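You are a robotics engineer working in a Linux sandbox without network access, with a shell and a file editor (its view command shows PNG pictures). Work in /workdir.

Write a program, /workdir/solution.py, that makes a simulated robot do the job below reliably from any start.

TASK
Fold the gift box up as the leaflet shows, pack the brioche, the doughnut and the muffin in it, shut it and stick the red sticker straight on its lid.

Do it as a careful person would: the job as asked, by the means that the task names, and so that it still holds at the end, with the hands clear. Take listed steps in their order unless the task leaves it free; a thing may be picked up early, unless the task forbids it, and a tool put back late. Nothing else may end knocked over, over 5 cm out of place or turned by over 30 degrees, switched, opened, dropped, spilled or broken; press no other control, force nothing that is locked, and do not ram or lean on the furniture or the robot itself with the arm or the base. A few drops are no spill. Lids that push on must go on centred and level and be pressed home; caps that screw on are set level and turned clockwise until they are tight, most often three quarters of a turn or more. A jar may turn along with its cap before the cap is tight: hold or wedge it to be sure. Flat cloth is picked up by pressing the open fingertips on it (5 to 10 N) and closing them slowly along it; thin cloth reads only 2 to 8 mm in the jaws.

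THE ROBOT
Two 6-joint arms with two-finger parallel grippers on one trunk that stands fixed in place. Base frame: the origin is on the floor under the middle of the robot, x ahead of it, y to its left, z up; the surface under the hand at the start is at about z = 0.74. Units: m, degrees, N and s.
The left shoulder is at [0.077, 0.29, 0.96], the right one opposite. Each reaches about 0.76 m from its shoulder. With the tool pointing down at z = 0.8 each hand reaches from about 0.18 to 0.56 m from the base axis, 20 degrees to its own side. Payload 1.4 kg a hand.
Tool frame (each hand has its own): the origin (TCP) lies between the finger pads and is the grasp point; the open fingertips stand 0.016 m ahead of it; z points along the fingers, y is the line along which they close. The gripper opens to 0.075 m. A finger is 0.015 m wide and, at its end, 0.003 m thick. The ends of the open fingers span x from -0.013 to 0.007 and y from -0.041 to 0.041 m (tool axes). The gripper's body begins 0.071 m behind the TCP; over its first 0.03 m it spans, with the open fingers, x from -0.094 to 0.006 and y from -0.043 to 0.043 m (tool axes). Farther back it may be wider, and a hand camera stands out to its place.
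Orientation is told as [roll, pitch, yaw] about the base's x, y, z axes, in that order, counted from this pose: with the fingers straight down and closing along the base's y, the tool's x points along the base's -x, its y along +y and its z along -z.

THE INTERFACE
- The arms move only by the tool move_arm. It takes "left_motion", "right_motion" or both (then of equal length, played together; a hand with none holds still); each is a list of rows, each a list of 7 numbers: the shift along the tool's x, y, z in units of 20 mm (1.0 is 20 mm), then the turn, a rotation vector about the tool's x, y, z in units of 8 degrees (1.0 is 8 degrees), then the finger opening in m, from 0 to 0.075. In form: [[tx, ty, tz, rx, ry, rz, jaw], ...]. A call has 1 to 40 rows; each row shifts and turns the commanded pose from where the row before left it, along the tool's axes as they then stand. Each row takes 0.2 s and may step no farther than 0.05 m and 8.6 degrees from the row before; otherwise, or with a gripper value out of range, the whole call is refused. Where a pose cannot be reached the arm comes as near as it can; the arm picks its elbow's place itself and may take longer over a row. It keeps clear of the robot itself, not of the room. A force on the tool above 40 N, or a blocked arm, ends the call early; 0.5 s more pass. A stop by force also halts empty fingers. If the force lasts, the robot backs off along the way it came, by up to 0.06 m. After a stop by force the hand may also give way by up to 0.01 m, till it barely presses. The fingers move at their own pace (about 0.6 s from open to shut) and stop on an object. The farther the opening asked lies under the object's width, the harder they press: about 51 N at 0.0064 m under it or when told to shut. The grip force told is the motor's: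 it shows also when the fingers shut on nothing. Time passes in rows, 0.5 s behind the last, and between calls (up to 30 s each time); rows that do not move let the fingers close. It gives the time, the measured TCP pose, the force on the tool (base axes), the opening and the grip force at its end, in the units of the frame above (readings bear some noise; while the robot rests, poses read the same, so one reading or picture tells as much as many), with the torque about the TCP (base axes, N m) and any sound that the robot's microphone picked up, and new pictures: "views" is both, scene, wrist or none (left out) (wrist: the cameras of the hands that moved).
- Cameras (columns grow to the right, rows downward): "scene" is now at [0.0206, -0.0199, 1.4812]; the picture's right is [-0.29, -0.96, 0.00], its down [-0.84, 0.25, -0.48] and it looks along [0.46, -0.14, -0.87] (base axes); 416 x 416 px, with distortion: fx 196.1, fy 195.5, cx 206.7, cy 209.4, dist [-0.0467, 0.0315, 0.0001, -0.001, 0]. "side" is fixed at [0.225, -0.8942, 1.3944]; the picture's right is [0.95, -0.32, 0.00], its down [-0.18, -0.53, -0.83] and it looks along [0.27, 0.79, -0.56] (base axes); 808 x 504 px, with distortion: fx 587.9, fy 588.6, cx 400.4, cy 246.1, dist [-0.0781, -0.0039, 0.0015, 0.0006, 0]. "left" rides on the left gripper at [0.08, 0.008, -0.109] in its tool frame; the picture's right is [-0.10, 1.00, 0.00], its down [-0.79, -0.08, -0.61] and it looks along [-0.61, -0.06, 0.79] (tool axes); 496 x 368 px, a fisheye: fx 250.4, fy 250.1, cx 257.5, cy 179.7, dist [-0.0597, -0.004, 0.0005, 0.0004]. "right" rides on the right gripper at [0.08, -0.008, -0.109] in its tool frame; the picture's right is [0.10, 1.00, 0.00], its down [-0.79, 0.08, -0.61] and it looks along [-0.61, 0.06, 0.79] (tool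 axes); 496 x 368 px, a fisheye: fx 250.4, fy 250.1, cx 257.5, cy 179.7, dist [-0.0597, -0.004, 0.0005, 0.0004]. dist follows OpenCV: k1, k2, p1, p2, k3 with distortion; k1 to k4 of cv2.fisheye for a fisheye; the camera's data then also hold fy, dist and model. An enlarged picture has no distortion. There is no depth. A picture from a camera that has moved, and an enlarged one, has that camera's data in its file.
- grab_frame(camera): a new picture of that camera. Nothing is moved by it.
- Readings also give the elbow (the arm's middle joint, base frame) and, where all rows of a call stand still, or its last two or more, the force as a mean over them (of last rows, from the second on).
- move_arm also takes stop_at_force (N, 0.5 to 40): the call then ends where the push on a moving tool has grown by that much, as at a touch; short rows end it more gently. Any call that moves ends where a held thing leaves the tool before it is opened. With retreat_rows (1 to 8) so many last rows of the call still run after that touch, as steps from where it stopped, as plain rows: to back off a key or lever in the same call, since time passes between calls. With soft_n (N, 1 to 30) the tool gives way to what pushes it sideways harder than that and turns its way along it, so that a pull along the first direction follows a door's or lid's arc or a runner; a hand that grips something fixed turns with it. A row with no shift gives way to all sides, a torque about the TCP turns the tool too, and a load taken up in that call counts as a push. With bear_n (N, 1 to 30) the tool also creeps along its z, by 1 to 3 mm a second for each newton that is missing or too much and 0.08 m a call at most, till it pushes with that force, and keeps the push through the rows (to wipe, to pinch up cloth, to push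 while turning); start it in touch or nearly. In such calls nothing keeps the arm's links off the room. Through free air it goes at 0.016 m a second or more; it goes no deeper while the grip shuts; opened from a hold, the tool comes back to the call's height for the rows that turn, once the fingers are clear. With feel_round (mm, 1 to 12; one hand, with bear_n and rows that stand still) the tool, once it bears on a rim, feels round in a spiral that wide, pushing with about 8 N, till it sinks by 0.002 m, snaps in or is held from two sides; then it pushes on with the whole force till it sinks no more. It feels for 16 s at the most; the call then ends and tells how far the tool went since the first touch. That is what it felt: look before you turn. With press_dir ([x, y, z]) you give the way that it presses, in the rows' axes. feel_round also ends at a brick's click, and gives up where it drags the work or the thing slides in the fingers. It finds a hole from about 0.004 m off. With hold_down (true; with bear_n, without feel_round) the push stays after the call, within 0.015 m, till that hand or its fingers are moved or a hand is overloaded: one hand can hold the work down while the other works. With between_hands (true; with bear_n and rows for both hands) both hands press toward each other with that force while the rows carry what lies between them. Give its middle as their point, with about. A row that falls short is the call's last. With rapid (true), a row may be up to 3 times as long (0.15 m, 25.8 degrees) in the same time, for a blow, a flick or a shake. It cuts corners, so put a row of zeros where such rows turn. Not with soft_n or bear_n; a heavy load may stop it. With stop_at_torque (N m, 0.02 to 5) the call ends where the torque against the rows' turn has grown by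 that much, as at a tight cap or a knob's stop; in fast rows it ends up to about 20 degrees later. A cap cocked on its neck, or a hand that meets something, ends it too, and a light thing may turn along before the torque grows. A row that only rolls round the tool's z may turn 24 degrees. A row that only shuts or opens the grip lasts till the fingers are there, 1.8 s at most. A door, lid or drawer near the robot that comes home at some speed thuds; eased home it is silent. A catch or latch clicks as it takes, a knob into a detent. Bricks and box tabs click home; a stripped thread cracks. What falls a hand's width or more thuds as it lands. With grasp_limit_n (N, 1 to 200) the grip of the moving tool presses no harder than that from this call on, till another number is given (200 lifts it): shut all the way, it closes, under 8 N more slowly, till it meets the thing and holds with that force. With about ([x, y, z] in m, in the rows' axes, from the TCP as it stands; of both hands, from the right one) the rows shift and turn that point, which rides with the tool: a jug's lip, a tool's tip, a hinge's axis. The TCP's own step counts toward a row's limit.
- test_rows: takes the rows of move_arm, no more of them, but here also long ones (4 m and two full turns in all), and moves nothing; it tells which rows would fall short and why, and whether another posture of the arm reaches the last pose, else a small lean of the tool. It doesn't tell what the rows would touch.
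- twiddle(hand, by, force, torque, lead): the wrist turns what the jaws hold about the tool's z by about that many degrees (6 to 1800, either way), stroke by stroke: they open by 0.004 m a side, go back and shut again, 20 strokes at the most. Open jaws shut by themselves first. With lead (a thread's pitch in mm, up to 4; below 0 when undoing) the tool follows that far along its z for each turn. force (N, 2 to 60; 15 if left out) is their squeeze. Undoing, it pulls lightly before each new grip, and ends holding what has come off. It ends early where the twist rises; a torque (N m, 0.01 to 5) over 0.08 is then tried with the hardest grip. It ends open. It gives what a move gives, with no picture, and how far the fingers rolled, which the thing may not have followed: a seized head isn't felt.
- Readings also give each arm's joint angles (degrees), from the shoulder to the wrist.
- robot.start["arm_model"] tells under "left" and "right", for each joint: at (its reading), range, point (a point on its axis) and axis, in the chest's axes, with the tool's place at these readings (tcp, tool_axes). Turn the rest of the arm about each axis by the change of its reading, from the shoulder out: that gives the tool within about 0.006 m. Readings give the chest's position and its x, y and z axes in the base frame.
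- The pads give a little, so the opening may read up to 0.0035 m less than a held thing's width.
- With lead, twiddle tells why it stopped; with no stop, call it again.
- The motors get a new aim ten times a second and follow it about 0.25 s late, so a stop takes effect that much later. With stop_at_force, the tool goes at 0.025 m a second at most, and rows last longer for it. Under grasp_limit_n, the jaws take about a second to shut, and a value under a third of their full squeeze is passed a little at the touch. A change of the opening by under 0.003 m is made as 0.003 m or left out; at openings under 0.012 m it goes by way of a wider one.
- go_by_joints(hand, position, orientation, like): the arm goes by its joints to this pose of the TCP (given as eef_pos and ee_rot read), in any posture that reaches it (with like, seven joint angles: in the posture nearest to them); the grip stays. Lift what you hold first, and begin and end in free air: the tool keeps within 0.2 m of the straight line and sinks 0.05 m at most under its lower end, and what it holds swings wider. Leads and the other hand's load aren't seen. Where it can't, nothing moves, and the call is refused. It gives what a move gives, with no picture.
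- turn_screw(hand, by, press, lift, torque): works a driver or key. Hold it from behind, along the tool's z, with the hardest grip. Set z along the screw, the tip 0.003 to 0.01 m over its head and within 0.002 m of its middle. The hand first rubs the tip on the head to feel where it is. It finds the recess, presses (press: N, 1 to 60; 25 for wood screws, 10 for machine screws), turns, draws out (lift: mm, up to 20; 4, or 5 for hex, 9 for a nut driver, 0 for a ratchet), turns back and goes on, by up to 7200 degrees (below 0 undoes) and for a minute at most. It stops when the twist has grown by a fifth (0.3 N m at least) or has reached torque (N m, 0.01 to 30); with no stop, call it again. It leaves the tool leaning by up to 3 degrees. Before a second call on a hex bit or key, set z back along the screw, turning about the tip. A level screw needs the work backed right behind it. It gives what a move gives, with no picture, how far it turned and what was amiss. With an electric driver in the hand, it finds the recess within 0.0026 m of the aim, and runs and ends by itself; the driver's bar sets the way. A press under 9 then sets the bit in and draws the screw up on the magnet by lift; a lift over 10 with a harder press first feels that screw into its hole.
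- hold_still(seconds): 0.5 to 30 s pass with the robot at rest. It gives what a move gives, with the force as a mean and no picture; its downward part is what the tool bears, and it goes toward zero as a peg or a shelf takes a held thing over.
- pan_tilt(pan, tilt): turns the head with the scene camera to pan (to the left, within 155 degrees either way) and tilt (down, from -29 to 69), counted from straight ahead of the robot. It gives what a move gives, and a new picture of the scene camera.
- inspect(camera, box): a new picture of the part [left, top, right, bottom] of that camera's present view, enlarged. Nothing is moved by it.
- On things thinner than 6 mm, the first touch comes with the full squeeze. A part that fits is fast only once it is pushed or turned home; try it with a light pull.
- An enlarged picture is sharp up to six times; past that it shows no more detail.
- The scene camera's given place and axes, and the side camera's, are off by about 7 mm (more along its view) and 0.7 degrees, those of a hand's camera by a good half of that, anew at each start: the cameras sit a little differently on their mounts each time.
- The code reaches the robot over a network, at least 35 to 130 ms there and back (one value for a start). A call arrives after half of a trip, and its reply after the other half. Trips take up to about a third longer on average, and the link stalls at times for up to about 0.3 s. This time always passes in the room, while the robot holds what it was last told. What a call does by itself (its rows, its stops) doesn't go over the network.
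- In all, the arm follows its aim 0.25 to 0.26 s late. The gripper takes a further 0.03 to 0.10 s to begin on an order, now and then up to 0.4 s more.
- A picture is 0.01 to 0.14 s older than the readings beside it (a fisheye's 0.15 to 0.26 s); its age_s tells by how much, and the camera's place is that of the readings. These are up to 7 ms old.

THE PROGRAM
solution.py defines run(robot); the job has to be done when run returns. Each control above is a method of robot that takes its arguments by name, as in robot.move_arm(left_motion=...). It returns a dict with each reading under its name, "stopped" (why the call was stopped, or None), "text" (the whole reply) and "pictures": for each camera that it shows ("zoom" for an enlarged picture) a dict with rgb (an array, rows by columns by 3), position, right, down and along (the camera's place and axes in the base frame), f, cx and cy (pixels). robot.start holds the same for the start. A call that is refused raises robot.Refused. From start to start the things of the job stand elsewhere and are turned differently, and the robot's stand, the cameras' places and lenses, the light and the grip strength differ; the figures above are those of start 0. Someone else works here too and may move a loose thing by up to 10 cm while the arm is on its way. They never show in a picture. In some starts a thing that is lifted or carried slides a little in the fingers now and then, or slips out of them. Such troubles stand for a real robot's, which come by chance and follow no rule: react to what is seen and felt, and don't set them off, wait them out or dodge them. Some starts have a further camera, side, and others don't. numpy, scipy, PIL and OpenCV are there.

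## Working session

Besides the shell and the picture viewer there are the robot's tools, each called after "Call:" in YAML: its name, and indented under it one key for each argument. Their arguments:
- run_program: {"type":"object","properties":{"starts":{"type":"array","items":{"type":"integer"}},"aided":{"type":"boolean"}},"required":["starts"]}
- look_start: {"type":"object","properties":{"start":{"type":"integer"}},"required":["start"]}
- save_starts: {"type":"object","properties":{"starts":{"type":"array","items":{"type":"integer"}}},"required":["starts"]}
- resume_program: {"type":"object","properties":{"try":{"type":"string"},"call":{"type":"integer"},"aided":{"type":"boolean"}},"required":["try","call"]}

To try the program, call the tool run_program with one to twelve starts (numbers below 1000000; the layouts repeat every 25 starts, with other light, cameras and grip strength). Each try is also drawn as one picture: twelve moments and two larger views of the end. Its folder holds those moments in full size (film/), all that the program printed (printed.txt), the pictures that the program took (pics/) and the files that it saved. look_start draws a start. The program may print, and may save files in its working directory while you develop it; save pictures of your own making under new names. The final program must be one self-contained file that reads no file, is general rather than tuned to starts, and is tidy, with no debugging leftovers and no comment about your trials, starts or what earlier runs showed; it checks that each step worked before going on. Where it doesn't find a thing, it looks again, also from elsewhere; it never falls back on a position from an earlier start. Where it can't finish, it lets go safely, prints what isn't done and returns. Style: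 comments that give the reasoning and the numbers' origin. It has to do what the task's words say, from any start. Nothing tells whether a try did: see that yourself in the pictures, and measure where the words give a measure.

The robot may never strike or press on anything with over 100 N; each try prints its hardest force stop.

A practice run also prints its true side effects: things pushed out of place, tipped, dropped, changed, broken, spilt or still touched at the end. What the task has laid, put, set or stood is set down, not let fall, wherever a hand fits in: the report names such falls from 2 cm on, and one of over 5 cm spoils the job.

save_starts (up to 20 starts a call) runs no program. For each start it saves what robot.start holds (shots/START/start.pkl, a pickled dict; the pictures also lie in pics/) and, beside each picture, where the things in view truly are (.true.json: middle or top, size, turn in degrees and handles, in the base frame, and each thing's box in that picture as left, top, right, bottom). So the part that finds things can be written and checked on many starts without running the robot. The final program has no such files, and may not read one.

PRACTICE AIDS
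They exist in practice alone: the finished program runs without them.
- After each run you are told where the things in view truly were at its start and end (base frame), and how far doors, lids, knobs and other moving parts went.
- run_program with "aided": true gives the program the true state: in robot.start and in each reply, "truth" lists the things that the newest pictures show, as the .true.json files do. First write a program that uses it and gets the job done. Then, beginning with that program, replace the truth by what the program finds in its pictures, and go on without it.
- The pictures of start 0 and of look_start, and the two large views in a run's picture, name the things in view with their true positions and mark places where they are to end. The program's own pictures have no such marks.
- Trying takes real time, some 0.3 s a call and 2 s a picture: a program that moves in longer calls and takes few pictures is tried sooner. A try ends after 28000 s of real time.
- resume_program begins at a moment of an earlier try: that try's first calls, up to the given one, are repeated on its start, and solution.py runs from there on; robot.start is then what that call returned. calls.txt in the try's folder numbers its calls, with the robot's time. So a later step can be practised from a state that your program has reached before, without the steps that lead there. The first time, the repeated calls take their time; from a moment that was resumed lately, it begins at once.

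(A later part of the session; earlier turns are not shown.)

```bash
cd /workdir && cat src/a_geometry.py src/b_vision.py
```

```text
import re
from contextlib import suppress
from itertools import product

import cv2
import numpy as np
from scipy.spatial import cKDTree
from scipy.spatial.transform import Rotation

TABLE = 0.74
# The plate under the robot's shoulders, which the robot keeps its hands off.
PLATE_FRONT, PLATE_BOTTOM, PLATE_TOP = 0.167, 0.78, 0.862
U, V, W = np.eye(3)


class Trouble(Exception):
    """A step did not go as it should; the caller looks again and retries, or gives up."""


# ---------------------------------------------------------------- geometry

def vec(*values):
    return np.array(values, float)


def unit(v):
    v = np.asarray(v, float)
    return v / np.linalg.norm(v, axis=-1, keepdims=True)


def sin(degrees):
    return np.sin(np.radians(degrees))


def cos(degrees):
    return np.cos(np.radians(degrees))


def turn(rotvec):
    return Rotation.from_rotvec(rotvec).as_matrix()


def rotvec(R):
    return Rotation.from_matrix(R).as_rotvec()


def rot(axis, degrees):
    return turn(unit(axis) * np.radians(degrees))


def heading(R):
    return np.degrees(np.arctan2(R[1, 0], R[0, 0]))


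def wrap(degrees):
    return (degrees + 180) % 360 - 180


def tool(body, jaws):
    """Tool axes for a hand whose body lies in one direction and whose jaws close along another."""
    z = -unit(body)
    y = unit(jaws - z * np.dot(jaws, z))
    return np.stack([np.cross(y, z), y, z], 1)


# ---------------------------------------------------------------- the arms

# Lengths and ranges are those of robot.start["arm_model"]; side is +1 for left, -1 for right.
UPPER_ARM, FOREARM, WRIST, ELBOW_KINK = 0.264, 0.2522, 0.074, 13.76
TCP_FROM_WRIST = vec(0.044, 0, 0.1663)
# The elbow counts as at its end 10 degrees before the arm is straight.
JOINT_RANGE = np.array([[-148, 173], [-88, 118], [24, 175], [-88, 88], [2, 178], [-118, 118]])
# N m per radian: the torque that is read, over the lag of each joint behind its command.
JOINT_STIFFNESS = vec(80, 80, 80, 10, 10, 10)


def joints(side, p, R):
    """Joint angles for TCP poses, nan where they are too far away."""
    x, y, z = R[..., 0], R[..., 1], R[..., 2]
    at = p - R @ TCP_FROM_WRIST - vec(0.06, 0.3 * side, 0.96)
    swing = np.arctan2(at[..., 1], at[..., 0])
    c, s = np.cos(swing), np.sin(swing)
    dip = np.arctan2(-z[..., 2], z[..., 0] * c + z[..., 1] * s)
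    out = np.hypot(at[..., 0], at[..., 1]) - 0.02 - WRIST * np.cos(dip)
    up = at[..., 2] + WRIST * np.sin(dip)
    d = np.hypot(out, up)
    with np.errstate(invalid="ignore"):
        lift = np.arccos((UPPER_ARM**2 + d**2 - FOREARM**2) / (2 * UPPER_ARM * d))
        bend = np.arccos((d**2 - UPPER_ARM**2 - FOREARM**2) / (2 * UPPER_ARM * FOREARM))
        sideways = np.arcsin(z[..., 1] * c - z[..., 0] * s)
    shoulder = np.arctan2(out, up) - lift
    elbow = bend + np.radians(ELBOW_KINK)
    axis = np.stack([np.sin(dip) * c, np.sin(dip) * s, np.cos(dip)], -1)
    roll = np.arctan2(np.sum(axis * y, -1), -np.sum(axis * x, -1))
    return np.degrees(np.stack([-side * swing, shoulder, elbow, dip - shoulder - elbow + np.pi / 2,
                                np.pi / 2 + side * sideways, -side * roll], -1))


def forward(side, q):
    """TCP positions, tool axes, and the places of elbow and wrist joints, for joint angles."""
    q1, q2, q3, q4, q5, q6 = np.moveaxis(np.asarray(q, float)[..., None], -2, 0)
    out = cos(q1) * U - side * sin(q1) * V
    across = np.cross(W, out)
    elbow = vec(0.06, 0.3 * side, 0.96) + (0.02 + UPPER_ARM * sin(q2)) * out + UPPER_ARM * cos(q2) * W
    slope, dip = q2 + q3 - ELBOW_KINK, q2 + q3 + q4 - 90
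    knuckle = elbow + FOREARM * (sin(slope) * out + cos(slope) * W)
    ahead = cos(dip) * out - sin(dip) * W
    wrist = knuckle + WRIST * ahead
    z = sin(q5) * ahead - side * cos(q5) * across
    back = -sin(dip) * out - cos(dip) * W
    x = cos(q6) * back - side * sin(q6) * np.cross(z, back)
    R = np.stack([x, np.cross(z, x), z], -1)
    return wrist + R @ TCP_FROM_WRIST, R, (elbow, knuckle, wrist, back)


def jacobian(side, q):
    """Shift and turn of the TCP for a radian of each joint."""
    p, R, _ = forward(side, q[..., None, :] + np.vstack([np.zeros(6), np.degrees(1e-5) * np.eye(6)]))
    spin = np.cross(R[..., :1, :, :], R[..., 1:, :, :], axis=-2).sum(-1) / 2
    return np.swapaxes(np.concatenate([p[..., 1:, :] - p[..., :1, :], spin], -1), -1, -2) / 1e-5


def wind_up(side, q, wrench):
    """How many degrees the command has to lead the soft joints for the hand to exert a wrench."""
    return np.degrees(np.einsum("...ij,...i->...j", jacobian(side, q), wrench) / JOINT_STIFFNESS)


def joint_margin(q):
    margin = np.minimum(q - JOINT_RANGE[:, 0], JOINT_RANGE[:, 1] - q).min(-1)
    return np.nan_to_num(margin, nan=-99)


def hand_balls(jaw):
    """Balls (x, y, z, radius in the tool's axes) that cover fingers, body, motor and camera."""
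    finger = [(1, 2, 11, 5), (-3, 3, 0, 8), (-8, 4, -16, 12), (-8, 6, -40, 14), (-34, 6, -36, 14),
              (-58, 8, -48, 14), (-82, 8, -56, 14), (-8, 8, -62, 14)]
    balls = [(x, k * (jaw * 500 + y), z, r) for x, y, z, r in finger for k in (-1, 1)]
    balls += [(x, y, -86, 19) for x in (-10, -44, -78) for y in (-27, 0, 27)]
    balls += [(-44, 0, z, 34) for z in (-115, -140, -166)]
    balls += [(20, 0, -124, 14), (50, 0, -123, 12), (90, 0, -120, 22)]
    return np.array(balls) / 1000


def arm_balls(side, q, jaw):
    """Centres and radii of balls that cover the hand and the arm from the elbow on."""
    p, R, (elbow, knuckle, wrist, back) = forward(side, q)
    hand = hand_balls(jaw)
    centres = p[..., None, :] + np.einsum("...ij,nj->...ni", R, hand[:, :3])
    # The fifth joint's motor stands 95 mm out from the wrist.
    links = [wrist - 0.032 * back, wrist - 0.066 * back, knuckle + (wrist - knuckle) / 2]
    links += [knuckle + (elbow - knuckle) * k for k in np.linspace(0, 1, 6)]
    return np.concatenate([centres, np.stack(links, -2)], -2), np.r_[hand[:, 3], 0.036, 0.036, [0.04] * 7]


# ---------------------------------------------------------------- the blank

def blank_panels():
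    """Each panel's parent, hinge and outline, in mm on the flat blank: u runs from the middle of
    the base towards the lid, v to the left. The outlines were measured in enlarged pictures."""
    def whole(half):
        return half + [(u, -v) for u, v in half[::-1]]

    panels = {
        "base": (None, None, whole([(-52, 115.7), (52, 115.7)])),
        "front": ("base", (0, -52), whole([(-52, 113.9), (-108.2, 113.9), (-108.2, 10.8),
                                           (-102.8, 9.5), (-99, 5.6), (-97.3, 0.5)])),
        "back": ("base", (0, 52), whole([(52, 113.9), (107.8, 113.9)])),
        "lid": ("back", (0, 107.8), whole([(107.8, 108), (209.3, 108)])),
        "tuck": ("lid", (0, 209.3), whole([(209.3, 103.6), (239.2, 103.6), (245.8, 102.1),
                                           (253.3, 97.5), (258.4, 89.8), (260.2, 81)]))}
    ear = [(54.5, 113.5), (54.5, 158.7), (58, 162), (91, 162), (105, 137), (106.5, 113.5)]
    wing = [(110.3, 107.7), (111.3, 116.3), (114.5, 123.3), (120, 131), (130.5, 141),
            (140.2, 148.2), (153.5, 155.8), (187.8, 155.8), (205.3, 107.7)]
    for side, s in SIDE_NAME.items():
        for name, parent, hinge, outline in (
                ("front_ear", "front", 113.5, [(-u, v) for u, v in ear]),
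                ("back_ear", "back", 113.5, ear),
                ("outer", "base", 115.7, [(-53, 115.7), (-53, 171.8), (53, 171.8), (53, 115.7)]),
                ("top", "outer" + s, 171.8, [(-50, 171.8), (-49.8, 176.4), (49.8, 176.4), (50, 171.8)]),
                ("inner", "top" + s, 176.4, [(-49.8, 176.4), (-47, 231.8), (47, 231.8), (49.8, 176.4)]),
                ("wing", "lid", 107.7, wing)):
            panels[name + s] = (parent, (1, side * hinge), [(u, side * v) for u, v in outline])
    return panels


SIDE_NAME = {1: "_left", -1: "_right"}
PANELS = blank_panels()
HINGES = list(PANELS)[1:]


def panel_mask(outline):
    """The panel on a grid of half millimetres, 275 mm each way from the middle of the base."""
    mask = np.zeros((1100, 1100), np.uint8)
    cv2.fillPoly(mask, [np.round((np.array(outline)[:, ::-1] + 275) * 2).astype(np.int32)], 1)
    return mask.astype(bool)


MASKS = {name: panel_mask(outline) for name, (_, _, outline) in PANELS.items()}
SURFACE = {name: (np.argwhere(mask[::12, ::12, None]) * 6 - vec(275, 275, 0)) / 1000
           for name, mask in MASKS.items()}


def panel_frames(angles):
    """For each panel, the turn and shift that take it from the flat blank to the folded box."""
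    frames = {"base": (np.eye(3), vec(0, 0, 0.00075))}
    for name in HINGES:
        parent, (axis, at), _ = PANELS[name]
        angle = angles.get(name, 0) * np.sign(at)
        R = np.eye(3)
        R[axis, axis] = R[2, 2] = cos(angle)
        R[2, axis], R[axis, 2] = sin(angle), -sin(angle)
        pivot = np.eye(3)[axis] * at / 1000
        parent_R, parent_t = frames[parent]
        frames[name] = (parent_R @ R, parent_t + parent_R @ (pivot - R @ pivot))
    return frames


class Box:
    """Where the box stands (R, p) and how far each hinge is folded."""

    def __init__(self, R, p, angles=()):
        self.R, self.p = R, p
        self.angles = {**dict.fromkeys(HINGES, 0.0), **dict(angles)}

    def world(self, mm):
        return self.p + np.asarray(mm) @ self.R.T / 1000

    def local(self, p):
        return (p - self.p) @ self.R * 1000

    def on(self, panel, u, v, lift=0, **angles):
        """Where a point of the flat blank is now, in mm in the box's axes."""
        R, t = panel_frames({**self.angles, **angles})[panel]
        return R @ vec(u, v, lift) + t * 1000

    def surface(self):
        frames = panel_frames(self.angles)
        points = np.vstack([SURFACE[name] @ R.T + t for name, (R, t) in frames.items()])
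        return self.world(points * 1000)


# ---------------------------------------------------------------- pictures

class View:
    """A picture and its camera; the columns of R are the picture's right, down and line of sight."""

    def __init__(self, picture):
        self.data, self.rgb = picture, picture["rgb"]
        self.p = vec(*picture["position"])
        self.R = np.stack([picture["right"], picture["down"], picture["along"]], 1).astype(float)
        self.focal = vec(picture["f"], picture.get("fy", picture["f"]))
        self.centre = vec(picture["cx"], picture["cy"])

    def move(self, R, t):
        self.p, self.R = R @ self.p + t, R @ self.R
        return self

    def project(self, points):
        d = (points - self.p) @ self.R
        flat, k = d[..., :2] / np.maximum(d[..., 2:], 1e-3), self.data.get("dist")
        if k is not None:
            r = np.linalg.norm(flat, axis=-1, keepdims=True) + 1e-9
            if self.data["model"] == "fisheye":
                angle = np.arctan(r)
                flat = flat * angle * np.polyval([*k[::-1], 1], angle**2) / r
            else:
                # The two tangential terms are under half a pixel and are left out.
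                flat = flat * np.polyval([k[4], k[1], k[0], 1], r**2)
        return flat * self.focal + self.centre

    def rays(self, pixels):
        """Directions through pixels of an enlarged picture, which has no distortion."""
        flat = (np.asarray(pixels, float) - self.centre) / self.focal
        return unit(np.concatenate([flat, np.ones_like(flat[..., :1])], -1) @ self.R.T)

    def on_level(self, pixels, z):
        rays = self.rays(pixels)
        return self.p + rays * (z - self.p[2]) / rays[..., 2:]

    def colours(self, points, image):
        pixels = self.project(points).astype(np.float32).reshape(len(points), -1, 2)
        found = cv2.remap(image, pixels[..., 0], pixels[..., 1], cv2.INTER_LINEAR)
        return found.reshape(points.shape[:-1] + image.shape[2:])

    def plan(self, centre, half, cell):
        """The picture laid out on the level plane through centre: a grid of points, and their colours."""
        steps = np.arange(-round(half / cell), round(half / cell) + 1) * cell
        points = centre + steps[:, None, None] * U + steps[:, None] * V
        return points, self.colours(points, self.rgb).astype(np.float32)


def is_pink(rgb):
    """Pink has more red than green, and, unlike wood or pastry, about as much blue as green."""
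    r, g, b = np.moveaxis(rgb.astype(np.float32), -1, 0)
    tone = (r - g) / (r + g + 20)
    return (tone > 0.045) & (tone < 0.33) & (b > 0.82 * g)


def outline_samples():
    """Points every 4 mm along all panels' outlines: owner, place, direction and outward normal."""
    rows = []
    for owner, (_, _, outline) in enumerate(PANELS.values()):
        corners = np.c_[outline, np.zeros(len(outline))] / 1000
        following = np.roll(corners, -1, 0)
        up = unit(np.cross(corners, following).sum(0))
        for a, b in zip(corners, following):
            count = int(np.linalg.norm(b - a) / 0.004 + 0.3)
            rows += [(owner, a + (b - a) * (k + 0.5) / count, unit(b - a), np.cross(unit(b - a), up))
                     for k in range(count)]
    return [np.array(column) for column in zip(*rows)]


def carried_by(hinge):
    """Which panels move when this hinge turns."""
    def hangs_on(name):
        return name is not None and (name == hinge or hangs_on(PANELS[name][0]))
    return np.array([hangs_on(name) for name in PANELS])


OWNER, EDGE_AT, EDGE_ALONG, EDGE_OUT = outline_samples()
CARRIED = {hinge: carried_by(hinge) for hinge in HINGES}


def placed_frames(box):
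    frames = panel_frames(box.angles).values()
    return np.array([box.R @ R for R, _ in frames]), np.array([box.p + box.R @ t for _, t in frames])


def first_panel(frames, eye, rays):
    """The panel that each ray meets first, or -1."""
    nearest, who = np.full(len(rays), np.inf), np.full(len(rays), -1)
    for index, (R, t, mask) in enumerate(zip(*frames, MASKS.values())):
        origin, d = (eye - t) @ R, rays @ R
        along = -origin[2] / np.where(np.abs(d[:, 2]) < 1e-9, 1e-9, d[:, 2])
        cell = np.clip(np.round((origin[:2] + along[:, None] * d[:, :2]) * 2000 + 550), 0, 1099).astype(int)
        hit = mask[cell[:, 0], cell[:, 1]] & (along > 0) & (along < nearest)
        nearest[hit], who[hit] = along[hit], index
    return who


def hidden(eye, points, balls):
    """Whether one of the balls, or the plate under the robot's shoulders, hides each point from the eye."""
    centres, radii = balls
    rays, offsets = unit(points - eye), centres - eye
    along = rays @ offsets.T
    miss = np.sum(offsets**2, 1) - along**2
    by_ball = (miss < radii**2) & (along > 0.05) & (along < np.linalg.norm(points - eye, axis=-1)[..., None])
    by_plate = (eye[2] > PLATE_TOP) & (eye[0] + rays[..., 0] * (PLATE_TOP - eye[2]) / rays[..., 2] < PLATE_FRONT + 0.012)
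    return by_ball.any(-1) | by_plate & (points[..., 2] < PLATE_TOP)


class Edges:
    """The box's edges that a camera should see, and how the picture changes across each."""

    def __init__(self, view, box, balls, reach, only=None):
        Rs, ts = frames = placed_frames(box)
        index = np.arange(len(OWNER)) if only is None else np.flatnonzero(only[OWNER])
        R = Rs[OWNER[index]]
        points = np.einsum("nij,nj->ni", R, EDGE_AT[index]) + ts[OWNER[index]]
        sight = unit(points - view.p)
        across = unit(np.cross(sight, np.einsum("nij,nj->ni", R, EDGE_ALONG[index])) + 1e-12)
        facing = np.einsum("nij,nj,ni->n", R, EDGE_OUT[index], across)
        across *= np.sign(facing)[:, None]
        behind = first_panel(frames, view.p, points + 0.003 * across - view.p)
        seen = first_panel(frames, view.p, points - 0.0012 * across - view.p) == OWNER[index]
        # Two panels that lie nearly parallel are lit alike and show no edge between them.
        seen &= (behind < 0) | (np.abs(np.sum(Rs[behind][:, :, 2] * R[:, :, 2], 1)) < 0.97)
        pixel = view.project(points)
        seen &= (pixel > 4).all(1) & (pixel < np.array(view.rgb.shape[1::-1]) - 4).all(1)
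        seen &= (np.abs(facing) > 0.15) & ~hidden(view.p, points, balls)
        self.index, self.points, self.across = index[seen], points[seen], across[seen]
        self.outline = behind[seen] < 0
        # The card is 1.5 mm thick, so its outline stands out from its middle plane.
        self.proud = 0.00075 * np.abs(np.sum(R[seen][:, :, 2] * self.across, 1))
        self.offsets = np.linspace(-1, 1, 61) * (reach + 0.004)
        self.strength = np.zeros((seen.sum(), 61))
        if seen.any():
            self.measure(view, reach)

    def measure(self, view, reach):
        if not hasattr(view, "smooth"):
            view.smooth = cv2.GaussianBlur(view.rgb.astype(np.float32), (0, 0), 0.8)
        line = self.points[:, None] + (self.proud[:, None] + self.offsets)[..., None] * self.across[:, None]
        rgb = view.colours(line, view.smooth)
        pixel = np.median(np.linalg.norm(self.points - view.p, axis=1)) / view.focal[0]
        gap = int(np.clip(np.ceil(max(0.001, 1.8 * pixel) / (self.offsets[1] - self.offsets[0])), 1, 12))
        inside, outside = rgb[:, :-2 * gap], rgb[:, 2 * gap:]
        red = (inside[..., 0] - inside[..., 1]) - (outside[..., 0] - outside[..., 1])
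        against_room = np.where(is_pink(outside), 0, np.maximum(red, 0) / (inside[..., 0] + 10))
        shade = np.abs(np.log((inside.sum(-1) + 10) / (outside.sum(-1) + 10)))
        against_card = np.where(is_pink(outside), np.maximum(shade - 0.02, 0), 0)
        step = np.where(self.outline[:, None], against_room, against_card) * is_pink(inside)
        self.strength[:, gap:-gap] = step
        self.strength[:, np.abs(self.offsets) > reach + 0.002] = 0
        self.gap = gap

    def found(self, reach):
        """How far out each edge was found, and how much that is to be trusted."""
        best = (np.sqrt(self.strength) * np.exp(-0.5 * (self.offsets / reach)**2)).argmax(1)[:, None]
        window = np.clip(best + np.arange(-2 * self.gap, 2 * self.gap + 1), 0, 60)
        strength = np.take_along_axis(self.strength, window, 1)
        weight = np.maximum(strength - 0.5 * strength.max(1, keepdims=True), 0)
        offset = (weight * self.offsets[window]).sum(1) / (weight.sum(1) + 1e-9)
        return offset, np.minimum(strength.max(1) / 0.08, 1)


def fit_box(view, box, balls, pivot, doubt, hinges, reaches=(0.014, 0.008, 0.004, 0.0025, 0.0025)):
    """Fits the box to a picture. doubt is the covariance of its shift and turn about the pivot;
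    hinges gives the spread of each angle in degrees. Returns the box, the shift and turn, the
    covariance of all that was fitted, and the share of the edges that were found in place."""
    names = list(hinges)
    prior = np.zeros((6 + len(names),) * 2)
    prior[:6, :6] = np.linalg.inv(doubt)
    prior[6:, 6:] = np.diag(1 / np.radians([hinges[name] for name in names])**2)
    x, fitted = np.zeros(len(prior)), box
    for reach in reaches:
        edges = Edges(view, fitted, balls, reach)
        if len(edges.index) < 12:
            return box, np.zeros(6), np.linalg.inv(prior), 0
        offset, trust = edges.found(reach)
        target = edges.points + offset[:, None] * edges.across
        owner = OWNER[edges.index]
        for _ in range(4):
            Rs, ts = placed_frames(fitted)
            points = np.einsum("nij,nj->ni", Rs[owner], EDGE_AT[edges.index]) + ts[owner]
            miss = np.sum((points - target) * edges.across, 1)
            columns = [edges.across, np.cross(points - pivot, edges.across)]
            for name in names:
                k, (axis, at) = list(PANELS).index(name), PANELS[name][1]
                spin = Rs[k] @ np.cross(np.eye(3)[axis], W) * np.sign(at)
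                motion = np.cross(spin, points - ts[k] - Rs[k][:, axis] * at / 1000)
                columns.append((np.sum(motion * edges.across, 1) * CARRIED[name][owner])[:, None])
            J = np.hstack(columns)
            # Neighbouring samples share their errors, hence 1.5 mm each though an edge is found to 0.3 mm.
            weight = trust / (1 + (miss / max(0.0008, reach / 4))**2) / 0.0015**2
            information = prior + J.T @ (J * weight[:, None])
            x -= np.linalg.solve(information, J.T @ (weight * miss) + prior @ x)
            angles = {name: box.angles[name] + np.degrees(change) for name, change in zip(names, x[6:])}
            fitted = Box(turn(x[3:6]) @ box.R, pivot + x[:3] + turn(x[3:6]) @ (box.p - pivot), {**box.angles, **angles})
    share = np.mean(((trust > 0.3) & (np.abs(miss) < 0.0015))[edges.outline]) if edges.outline.any() else 0
    return fitted, x[:6], np.linalg.inv(information), share


def scan_hinge(view, box, balls, name, low, high):
    """The box with the angle at which the edges that hang on this hinge match the picture best."""
    def score(trial):
        edges = Edges(view, trial, balls, 0.002, CARRIED[name])
        return np.sum(np.minimum(edges.strength.max(1) / 0.08, 1) - 0.4) - abs(trial.angles[name] - box.angles[name]) / 15
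    return max((Box(box.R, box.p, {**box.angles, name: angle}) for angle in np.arange(low, high + 1, 3.0)), key=score)


def match_box(view, box, balls, pivot, doubt, ranges):
    """Like fit_box, where some hinges may stand anywhere in a range of angles."""
    spreads = {name: 10 if name in ranges else 2 for name in HINGES}
    fits = [fit_box(view, box, balls, pivot, doubt, spreads)]
    if fits[0][3] < 0.5:
        fits.append(fit_box(view, box, balls, pivot, doubt, spreads, (0.03, 0.02, 0.012, 0.007, 0.004, 0.0025)))
    best = max(fits, key=lambda fit: fit[3])
    scanned = best[0]
    for name, (low, high) in ranges.items():
        scanned = scan_hinge(view, scanned, balls, name, low, high)
    if any(abs(scanned.angles[name] - best[0].angles[name]) > 4 for name in ranges):
        box = Box(box.R, box.p, {**box.angles, **{name: scanned.angles[name] for name in ranges}})
        return fit_box(view, box, balls, pivot, doubt, spreads)
    return best


def search_box(view, box, balls, turns, half):
    """The box, shifted and turned so that it covers as much pink and as little else as it can."""
    cell, side = 0.006, 60
    points, rgb = view.plan(box.p, half + cell * side, cell)
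    pink = np.where(hidden(view.p, points, balls) | (rgb.sum(-1) == 0), 0, 2 * is_pink(rgb) - 1).astype(np.float32)
    surface, found = box.surface() - box.p, []
    for angle in turns:
        rays = box.p + surface @ rot(W, angle).T - view.p
        shadow = view.p + rays * (TABLE - view.p[2]) / rays[:, 2:] - box.p
        template = np.zeros((2 * side + 1,) * 2, np.float32)
        template[tuple(np.clip(np.round(shadow[:, :2] / cell).astype(int) + side, 0, 2 * side).T)] = 1
        match = cv2.matchTemplate(pink, cv2.morphologyEx(template, cv2.MORPH_CLOSE, np.ones((3, 3))), cv2.TM_CCORR)
        row, column = np.unravel_index(match.argmax(), match.shape)
        found.append((match.max(), Box(rot(W, angle) @ box.R, points[row + side, column + side], box.angles)))
    return max(found, key=lambda pair: pair[0])[1]


# Green over red and blue over red, each from and to. The card has about 0.77 and 0.8, the table 1.25 and 1.
PASTRIES = {"brioche": (0.42, 0.72, 0, 0.29), "doughnut": (0.86, 1.06, 0.6, 0.97), "muffin": (0.4, 0.74, 0.29, 0.58)}


def find_pastry(view, name, near, half):
    """Where a round patch of the pastry's colour is, 50 mm across, and how clearly it stands out."""
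    points, rgb = view.plan(near, half + 0.04, 0.002)
    r, g, b = np.moveaxis(cv2.GaussianBlur(rgb, (0, 0), 1), -1, 0)
    g_low, g_high, b_low, b_high = PASTRIES[name]
    mask = (g > g_low * r) & (g < g_high * r) & (b > b_low * r) & (b < b_high * r)
    if name == "doughnut":
        # The robot's own parts can have its hue, but are darker.
        mask &= g > 0.9 * np.median(g)
    radius = np.hypot(*np.mgrid[-20:21, -20:21]) * 2
    disc, ring = radius < 20, (radius > 32) & (radius < 41)
    score = cv2.filter2D(mask.astype(np.float32), -1, disc / disc.sum() - 2 * ring / ring.sum())[20:-20, 20:-20]
    place = points[20:-20, 20:-20][np.unravel_index(score.argmax(), score.shape)]
    for _ in range(2 * int(score.max() > 0)):
        place = points[mask & (np.linalg.norm(points - place, axis=-1) < 0.033)].mean(0)
    return place, score.max()


def map_table(view):
    """The green table's near and left edges, and points on the leaflets that stand on it."""
    points, rgb = view.plan(vec(0.55, -0.05, TABLE), 0.55, 0.005)
    r, g, b = np.moveaxis(rgb, -1, 0)
    green = (g > 1.12 * r) & (g > 1.05 * b)
    level = np.median(g[green])
    green = cv2.morphologyEx((green & (g > 0.55 * level)).astype(np.uint8), cv2.MORPH_OPEN, np.ones((3, 3))) > 0
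    # The table's front face is green too, and shows as 10 mm more of it.
    near, left = np.percentile(points[green, 0], 0.3) + 0.008, np.percentile(points[green, 1], 99.7)
    white = (np.minimum(r, b) > 0.68 * g) & (g > 0.88 * r) & (g > 1.45 * level)
    white = cv2.morphologyEx(white.astype(np.uint8), cv2.MORPH_CLOSE, np.ones((3, 3)))
    _, labels, stats, _ = cv2.connectedComponentsWithStats(white)
    paper = (labels > 0) & (stats[labels, 4] > 500) & (points[..., 0] > near + 0.2)
    columns = np.flatnonzero(paper.any(0))[::3]
    foot = points[paper.argmax(0)[columns], columns]
    # A leaflet leans back by half its height.
    return near, left, (foot[:, None] + np.arange(0, 0.26, 0.02)[:, None] * vec(0.5, 0, 1)).reshape(-1, 3)


def redness(rgb):
    """About 0.6 on the sticker, 0.2 to 0.35 on the pink card, and 0 on whatever is white or grey."""
    r, g, b = np.moveaxis(rgb.astype(np.float32), -1, 0)
    return (r - np.maximum(g, b)) / (r + 15)


def search_sticker(view, near, half):
    """The frame of the red oblong of the sticker's size that lies level; u points away from the robot."""
    points, rgb = view.plan(near, half, 0.001)
    red = cv2.morphologyEx((redness(rgb) > 0.42) & (rgb[..., 2] > 0.75 * rgb[..., 1]) * np.uint8(1), cv2.MORPH_CLOSE, np.ones((7, 7)))
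    found = []
    for contour in cv2.findContours(red, cv2.RETR_EXTERNAL, cv2.CHAIN_APPROX_NONE)[0]:
        (column, row), sides, angle = cv2.minAreaRect(contour)
        yaw = (45 - angle) % 90 - 45
        found.append((np.abs(np.sort(sides) - (60, 70)).max(), Box(rot(W, yaw), points[round(row), round(column)])))
    miss, frame = min(found, key=lambda pair: pair[0], default=(99, None))
    return frame if miss < 12 else None


def sticker_outline():
    """Points every 2.5 mm round the sticker, 70 by 60 mm, and the direction of the edge at each."""
    corners = np.array([(-35, -30, 0), (35, -30, 0), (35, 30, 0), (-35, 30, 0)], float)
    rows = [(a + (b - a) * k, unit(b - a)) for a, b in zip(corners, np.roll(corners, -1, 0))
            for k in np.linspace(0.06, 0.94, 24)]
    return [np.array(column) for column in zip(*rows)]


def fit_sticker(view, frame, balls, shift, degrees):
    """Fits the flat sticker to a picture, given how far it may be shifted and turned about each of
    its axes. Returns its frame, and the share of its edges in view that were found in place."""
    at, along = sticker_outline()
    red = cv2.GaussianBlur(redness(view.rgb), (0, 0), 0.7)
    prior = np.diag(1 / np.r_[np.multiply(shift, np.ones(3)), np.radians(degrees) * np.ones(3)]**2)
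    x, fitted = np.zeros(6), frame
    for reach in (0.016, 0.01, 0.006, 0.003):
        points = fitted.world(at)
        across = unit(np.cross(points - view.p, along @ fitted.R.T))
        across *= np.sign(np.sum(across * (points - fitted.p), 1))[:, None]
        offsets = np.arange(-reach - 0.001, reach + 0.0011, 0.00025)
        line = view.colours(points[:, None] + offsets[:, None] * across[:, None], red)
        drop = np.where(line[:, :-8] > 0.38, np.maximum(line[:, :-8] - line[:, 8:] - 0.08, 0), 0)
        # The print makes edges too, so the outermost one counts.
        last = drop.shape[1] - 1 - np.argmax(drop[:, ::-1] > 0.03, 1)
        drop *= np.abs(np.arange(drop.shape[1]) - last[:, None] + 4) <= 5
        seen = ~hidden(view.p, points, balls)
        found = seen & (drop.max(1) > 0.03)
        if found.sum() < 15:
            return frame, 0
        target = points + across * (drop @ offsets[4:-4] / (drop.sum(1) + 1e-9))[:, None]
        for _ in range(5):
            points = fitted.world(at)
            miss = np.sum((points - target) * across, 1)
            J = np.hstack([across @ frame.R, np.cross(points - fitted.p, across) @ frame.R])
            weight = found / (1 + (miss / (reach / 4))**2) / 0.001**2
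            x -= np.linalg.solve(prior + J.T @ (J * weight[:, None]), J.T @ (weight * miss) + prior @ x)
            fitted = Box(frame.R @ turn(x[3:]), frame.p + frame.R @ x[:3])
    return fitted, np.mean((found & (np.abs(miss) < 0.001))[seen])
```

```bash
cd /workdir && cat src/c_hand.py src/c_station.py
```

```text
# ---------------------------------------------------------------- moving a hand

class Aim:
    """A true pose of the TCP, the opening, and the force and torque that the hand is to exert."""

    def __init__(self, p, R, jaw, wrench=np.zeros(6)):
        self.p, self.R, self.jaw, self.wrench = p, R, jaw, wrench

    def moved(self, shift):
        return Aim(self.p + shift, self.R, self.jaw)

    def backed(self, distance):
        return self.moved(-distance * self.R[:, 2])

    def pushing(self, force):
        return Aim(self.p, self.R, self.jaw, np.r_[force, 0, 0, 0])

    def carried(self, box, moved_box):
        """The same hold on a box that has moved."""
        R = moved_box.R @ box.R.T
        return Aim(moved_box.p + R @ (self.p - box.p), R @ self.R, self.jaw)

    def opened(self, jaw):
        return Aim(self.p, self.R, jaw, self.wrench)


def fingertip(jaw, finger):
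    """The end of the +y or -y finger's inner face (0: midway), in the tool's axes."""
    return vec(0.001, finger * jaw / 2, 0.016)


def aim(box, tip, R, jaw, finger=0, push=(0, 0, 0), at=None):
    """The aim that puts a fingertip at tip and pushes there (or at another point). Places and the
    opening are in mm, the push in N, all in the box's axes."""
    R, force = box.R @ R, box.R @ np.asarray(push, float)
    p = box.world(tip) - R @ fingertip(jaw / 1000, finger)
    lever = box.world(tip if at is None else at) - p
    return Aim(p, R, jaw / 1000, np.r_[force, np.cross(lever, force)])


def between(p0, R0, p1, R1, step, degrees):
    """Evenly spaced poses from the first (left out) to the second."""
    swing = rotvec(R0.T @ R1)
    count = int(max(np.linalg.norm(p1 - p0) / step, np.degrees(np.linalg.norm(swing)) / degrees)) + 1
    return [(p0 + (p1 - p0) * k, R0 @ turn(swing * k)) for k in np.arange(1, count + 1) / count]


class Hand:
    """One arm. It makes up for the soft joints and for the gap between reading and truth."""

    def __init__(self, job, side):
        self.job, self.side = job, side
        self.name = SIDE_NAME[side][1:]
        self.command = self.reading()
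        self.jaw = float(np.clip(self.width(), 0, 0.075))
        self.limit = 200
        self.lag = np.zeros(6)
        # What the camera has shown of the reading's error: six joint offsets, then a shift and turn.
        self.error = np.zeros(12)
        self.doubt = np.diag(np.r_[[0.02] * 6, [0.01] * 3, [0.012] * 3]**2)
        self.mount, self.calibrated, self.holding = (np.eye(3), np.zeros(3)), False, False
        self.goal = Aim(*self.pose(), self.jaw)

    def value(self, key):
        return self.job.state[f"{self.name}_{key}"]

    def reading(self):
        R = Rotation.from_euler("xyz", self.value("ee_rot"), degrees=True).as_matrix()
        return vec(*self.value("eef_pos")), R @ np.diag([-1, 1, -1])

    def q(self):
        return np.delete(self.value("joint angles"), 2)

    def width(self):
        return self.value("gripper_width")

    def force(self):
        return vec(*self.value("contact_force"))

    def error_map(self, q):
        return np.hstack([jacobian(self.side, q), np.eye(6)])

    def pose(self):
        p, R = self.reading()
        twist = self.error_map(self.q()) @ self.error
        return p + twist[:3], turn(twist[3:]) @ R

    def tip(self, finger=0):
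        """Where a fingertip is, in mm in the box's axes."""
        p, R = self.pose()
        return self.job.box.local(p + R @ fingertip(self.width(), finger))

    def joints_for(self, goal):
        """The joint readings at which the tool is truly at the goal."""
        q = joints(self.side, goal.p, goal.R)
        for _ in range(2):
            if np.isnan(q).any():
                break
            twist = self.error_map(q) @ self.error
            q = joints(self.side, goal.p - twist[:3], turn(-twist[3:]) @ goal.R)
        if joint_margin(q) < -8:
            raise Trouble(f"the {self.name} hand cannot reach")
        return q

    def command_for(self, goal):
        q = self.joints_for(goal)
        return self.within_range(q + wind_up(self.side, q, goal.wrench) + self.lag)

    def within_range(self, q):
        return forward(self.side, np.clip(q, JOINT_RANGE[:, 0] + [1, 1, -6, 1, 1, 1], JOINT_RANGE[:, 1] - 1))[:2]

    def rows_to(self, goal, step, degrees):
        """The rows from the present command to a goal, in a straight line as far as the joints allow."""
        poses = [self.command]
        for pose in between(*self.command, *self.command_for(goal), step, degrees):
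            q = joints(self.side, *pose)
            poses += between(*poses[-1], *(self.within_range(q) if -50 < joint_margin(q) < 1 else pose), 0.049, 8.5)
        openings = np.linspace(self.jaw, goal.jaw, len(poses))[1:]
        self.command, self.jaw, self.goal = poses[-1], goal.jaw, goal
        return [[*(p1 - p) @ R / 0.02, *np.degrees(rotvec(R.T @ R1)) / 8, opening]
                for (p, R), (p1, R1), opening in zip(poses, poses[1:], openings)]

    def move(self, *goals, **manner):
        self.job.move({self: goals}, **manner)

    def restart(self):
        """After a call that ended early, the next rows count from where the hand is."""
        self.command, self.lag = self.reading(), np.zeros(6)
        self.goal = Aim(*self.pose(), self.jaw)

    def grip(self, jaw, limit=200):
        """Moves the fingers alone and waits for them; the opening is in mm."""
        goal, self.limit, self.jaw = self.goal.opened(jaw / 1000), limit, jaw / 1000
        if self.job.send({self: [[0] * 6 + [self.jaw]]}) is not None:
            self.move(goal)
        self.goal = goal
        return self.width() * 1000

    def catch_up(self, held=(), most=1.5):
        """Adds to the coming commands what friction or a load keeps the joints from doing, up to
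        so many degrees. What lies along a held direction is left alone. Returns the miss."""
        p, R = self.pose()
        miss = self.goal.p - p
        for direction in held:
            miss = miss - direction * (direction @ miss)
        change = np.linalg.solve(jacobian(self.side, self.q()), np.r_[miss, rotvec(self.goal.R @ R.T)])
        self.lag = np.clip(self.lag + np.degrees(change), -most, most)
        return np.linalg.norm(miss)

    def settle(self, held=(), most=1.5, tolerance=0.0015, rounds=3):
        for _ in range(rounds):
            if self.catch_up(held, most) < tolerance:
                break
            self.move(self.goal)

    def travel(self, goal):
        """Goes by the joints to a goal in free air, by a detour where something is in the way."""
        self.lag = np.zeros(6)
        start, end = joints(self.side, *self.pose()), joints(self.side, goal.p, goal.R)
        if joint_margin(end) < -8:
            raise Trouble(f"the {self.name} hand cannot reach")
        start = self.q() if np.isnan(start).any() else start
        room, jaw = self.job.room(self), max(self.jaw, goal.jaw)

        def path(*stops):
            legs = []
            for a, b in zip(stops, stops[1:]):
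                legs.append(np.linspace(a, b, int(np.abs(b - a).max() / 4) + 2)[1:])
            return np.vstack(legs)

        def risk(q):
            # Whatever is nearer than 25 mm counts, the more the nearer.
            return np.sum(np.maximum(0.025 - room.clearance(self.side, q, jaw), 0)**2) * 1e4

        def via(q, shift):
            p, R, _ = forward(self.side, q)
            return joints(self.side, p + shift, R)

        best = path(start, end)
        cost = risk(best) + 0.05 * len(best)
        if risk(best) > 0.3:
            shifts = [vec(x, self.side * y, z) for x in (0, -0.07) for y in (0, 0.08) for z in (0, 0.05, 0.11)]
            starts, ends = [[v for v in (via(q, s) for s in shifts) if joint_margin(v) > -5] for q in (start, end)]
            for a in starts:
                for b in ends:
                    detour = path(start, a, b, end)
                    if 0.05 * len(detour) < cost and (total := risk(detour) + 0.05 * len(detour)) < cost:
                        best, cost = detour, total
        # Rows are thinned out to the longest that the robot takes, with some reserve.
        goals, last = [], self.pose()
        for p, R in zip(*forward(self.side, best)[:2]):
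            if np.linalg.norm(p - last[0]) > 0.025 or np.linalg.norm(rotvec(last[1].T @ R)) > 0.07:
                goals.append(Aim(p, R, goal.jaw))
                last = p, R
        self.move(*goals, goal, step=0.048, degrees=8.4)


def plate_gap(points):
    nearest = np.clip(points, (-1, -0.435, PLATE_BOTTOM), (PLATE_FRONT, 0.435, PLATE_TOP))
    return np.linalg.norm(points - nearest, axis=-1)


class Room:
    """What a hand must keep clear of: the table, the robot's own plate, and points on things."""

    def __init__(self, points, balls=None):
        self.tree, self.balls = cKDTree(points), balls

    def clearance(self, side, q, jaw, table=True):
        centres, radii = arm_balls(side, q, jaw)
        centres = np.nan_to_num(centres)
        gap = self.tree.query(centres, distance_upper_bound=0.08)[0]
        if table:
            gap = np.minimum(gap, centres[..., 2] - TABLE)
        gap = np.minimum(gap, plate_gap(centres))
        if self.balls is not None:
            others, sizes = self.balls
            apart = np.linalg.norm(centres[..., None, :] - others, axis=-1) - sizes
            gap = np.minimum(gap, apart.min(-1))
        return (gap - radii).min(-1)


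# ---------------------------------------------------------------- where on the table to work

ORIGIN = Box(np.eye(3), vec(0, 0, TABLE))


def ease(side, q, jaw, room):
    """The margin, in degrees, with which a hand takes postures. A millimetre of room counts as a degree."""
    margin = joint_margin(q)
    reached = margin > -8
    margin[reached] = np.minimum(margin[reached], room.clearance(side, q[reached], jaw, table=False) * 1000)
    return margin


def footprint(shape):
    """Some points of a box that stands at the origin, in m from there."""
    Rs, ts = placed_frames(shape)
    edges = np.einsum("nij,nj->ni", Rs[OWNER], EDGE_AT) + ts[OWNER]
    return np.vstack([edges[::5], shape.surface()[::23]]) - ORIGIN.p


def find_station(box, shape, aims, things, edge, turns=np.arange(-75, 76, 7.5)):
    """The place for the box, not far from where it is, at which the hands reach all the aims with
    ease, its shape is clear of things, and the table is under it. Shape and aims are those for a
    box at the origin. Returns the place and its cost."""
    x, y, angle = (a.ravel() for a in np.meshgrid(np.arange(0.27, 0.53, 0.01), np.arange(-0.2, 0.201, 0.015), turns))
    R = np.concatenate([turn(np.outer(np.radians(angle), W)), box.R[None]])
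    p = np.vstack([np.c_[x, y, x * 0 + TABLE], box.p])
    # While the front wall lies flat, a fingertip stands on the table before it.
    front = -0.12 if shape.angles["front"] < 20 and shape.angles["back"] < 20 else -0.06
    corners = p[:, None] + np.einsum("nij,kj->nki", R, [(u, k * v, 0) for u, v in ((-0.06, 0.1), (front, 0.04)) for k in (1, -1)])
    overhang = np.maximum(edge - corners[..., 0].min(1), 0)
    margin, room = np.where(overhang < 0.05, 18.0, -99), Room(things)
    for side, goal in aims:
        good = margin > -8
        q = joints(side, p[good] + R[good] @ (goal.p - ORIGIN.p), R[good] @ goal.R)
        margin[good] = np.minimum(margin[good], ease(side, q, goal.jaw, room))
        if goal.wrench.any():
            # The robot refuses a command that would meet its plate, even if the hand never gets there.
            wrench = np.hstack([R[good] @ goal.wrench[:3], R[good] @ goal.wrench[3:]])
            centres, radii = arm_balls(side, q + wind_up(side, q, wrench), goal.jaw)
            margin[good] = np.fmin(margin[good], (plate_gap(centres) - radii).min(-1) * 1000)
    R, p, margin, overhang = (a[margin > -8] for a in (R, p, margin, overhang))
    if not len(p):
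        return box, np.inf
    points = p[:, None] + np.einsum("nij,kj->nki", R, footprint(shape))
    gap = cKDTree(things[:, :2]).query(points[..., :2], distance_upper_bound=0.03)[0].min(1)
    way = np.linalg.norm(p - box.p, axis=1) + 0.15 * np.linalg.norm(rotvec(R @ box.R.T), axis=1)
    cost = (18 - margin)**2 / 20 + (np.maximum(0.03 - gap, 0) * 1000)**2 / 30 + overhang * 400 + way * 15 + 4 * (way > 1e-6)
    best = np.argmin(cost)
    return Box(R[best], p[best], box.angles), cost[best]


def same_place(a, b):
    return np.allclose(a.p, b.p) and np.allclose(a.R, b.R)


def route(box, target, shape, things):
    """Places from the box to the target. It turns about its middle, on a bow that keeps it clear of things."""
    points = footprint(shape)
    middle = points.mean(0) * (1, 1, 0)
    start = box.p + box.R @ middle, box.R
    p, R = (np.array(column) for column in zip(start, *between(*start, target.p + target.R @ middle, target.R, 0.014, 4)))
    p = p - R @ middle
    swept, bow = p[:, None] + np.einsum("nij,kj->nki", R, points), np.sin(np.linspace(0, np.pi, len(p)))[:, None]
    tree = cKDTree(things[:, :2])

    def cost(offset):
        gap = tree.query((swept + (bow * offset)[:, None])[..., :2], distance_upper_bound=0.02)[0].min(1)
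        return np.sum(np.maximum(0.02 - gap, 0)**2) * 1e4 + 30 * np.linalg.norm(offset)

    steps = np.arange(-0.06, 0.061, 0.02)
    offset = min((vec(x, y, 0) for x in steps for y in steps), key=cost)
    return [Box(axes, place, box.angles) for axes, place in zip(R, p + bow * offset)]
```

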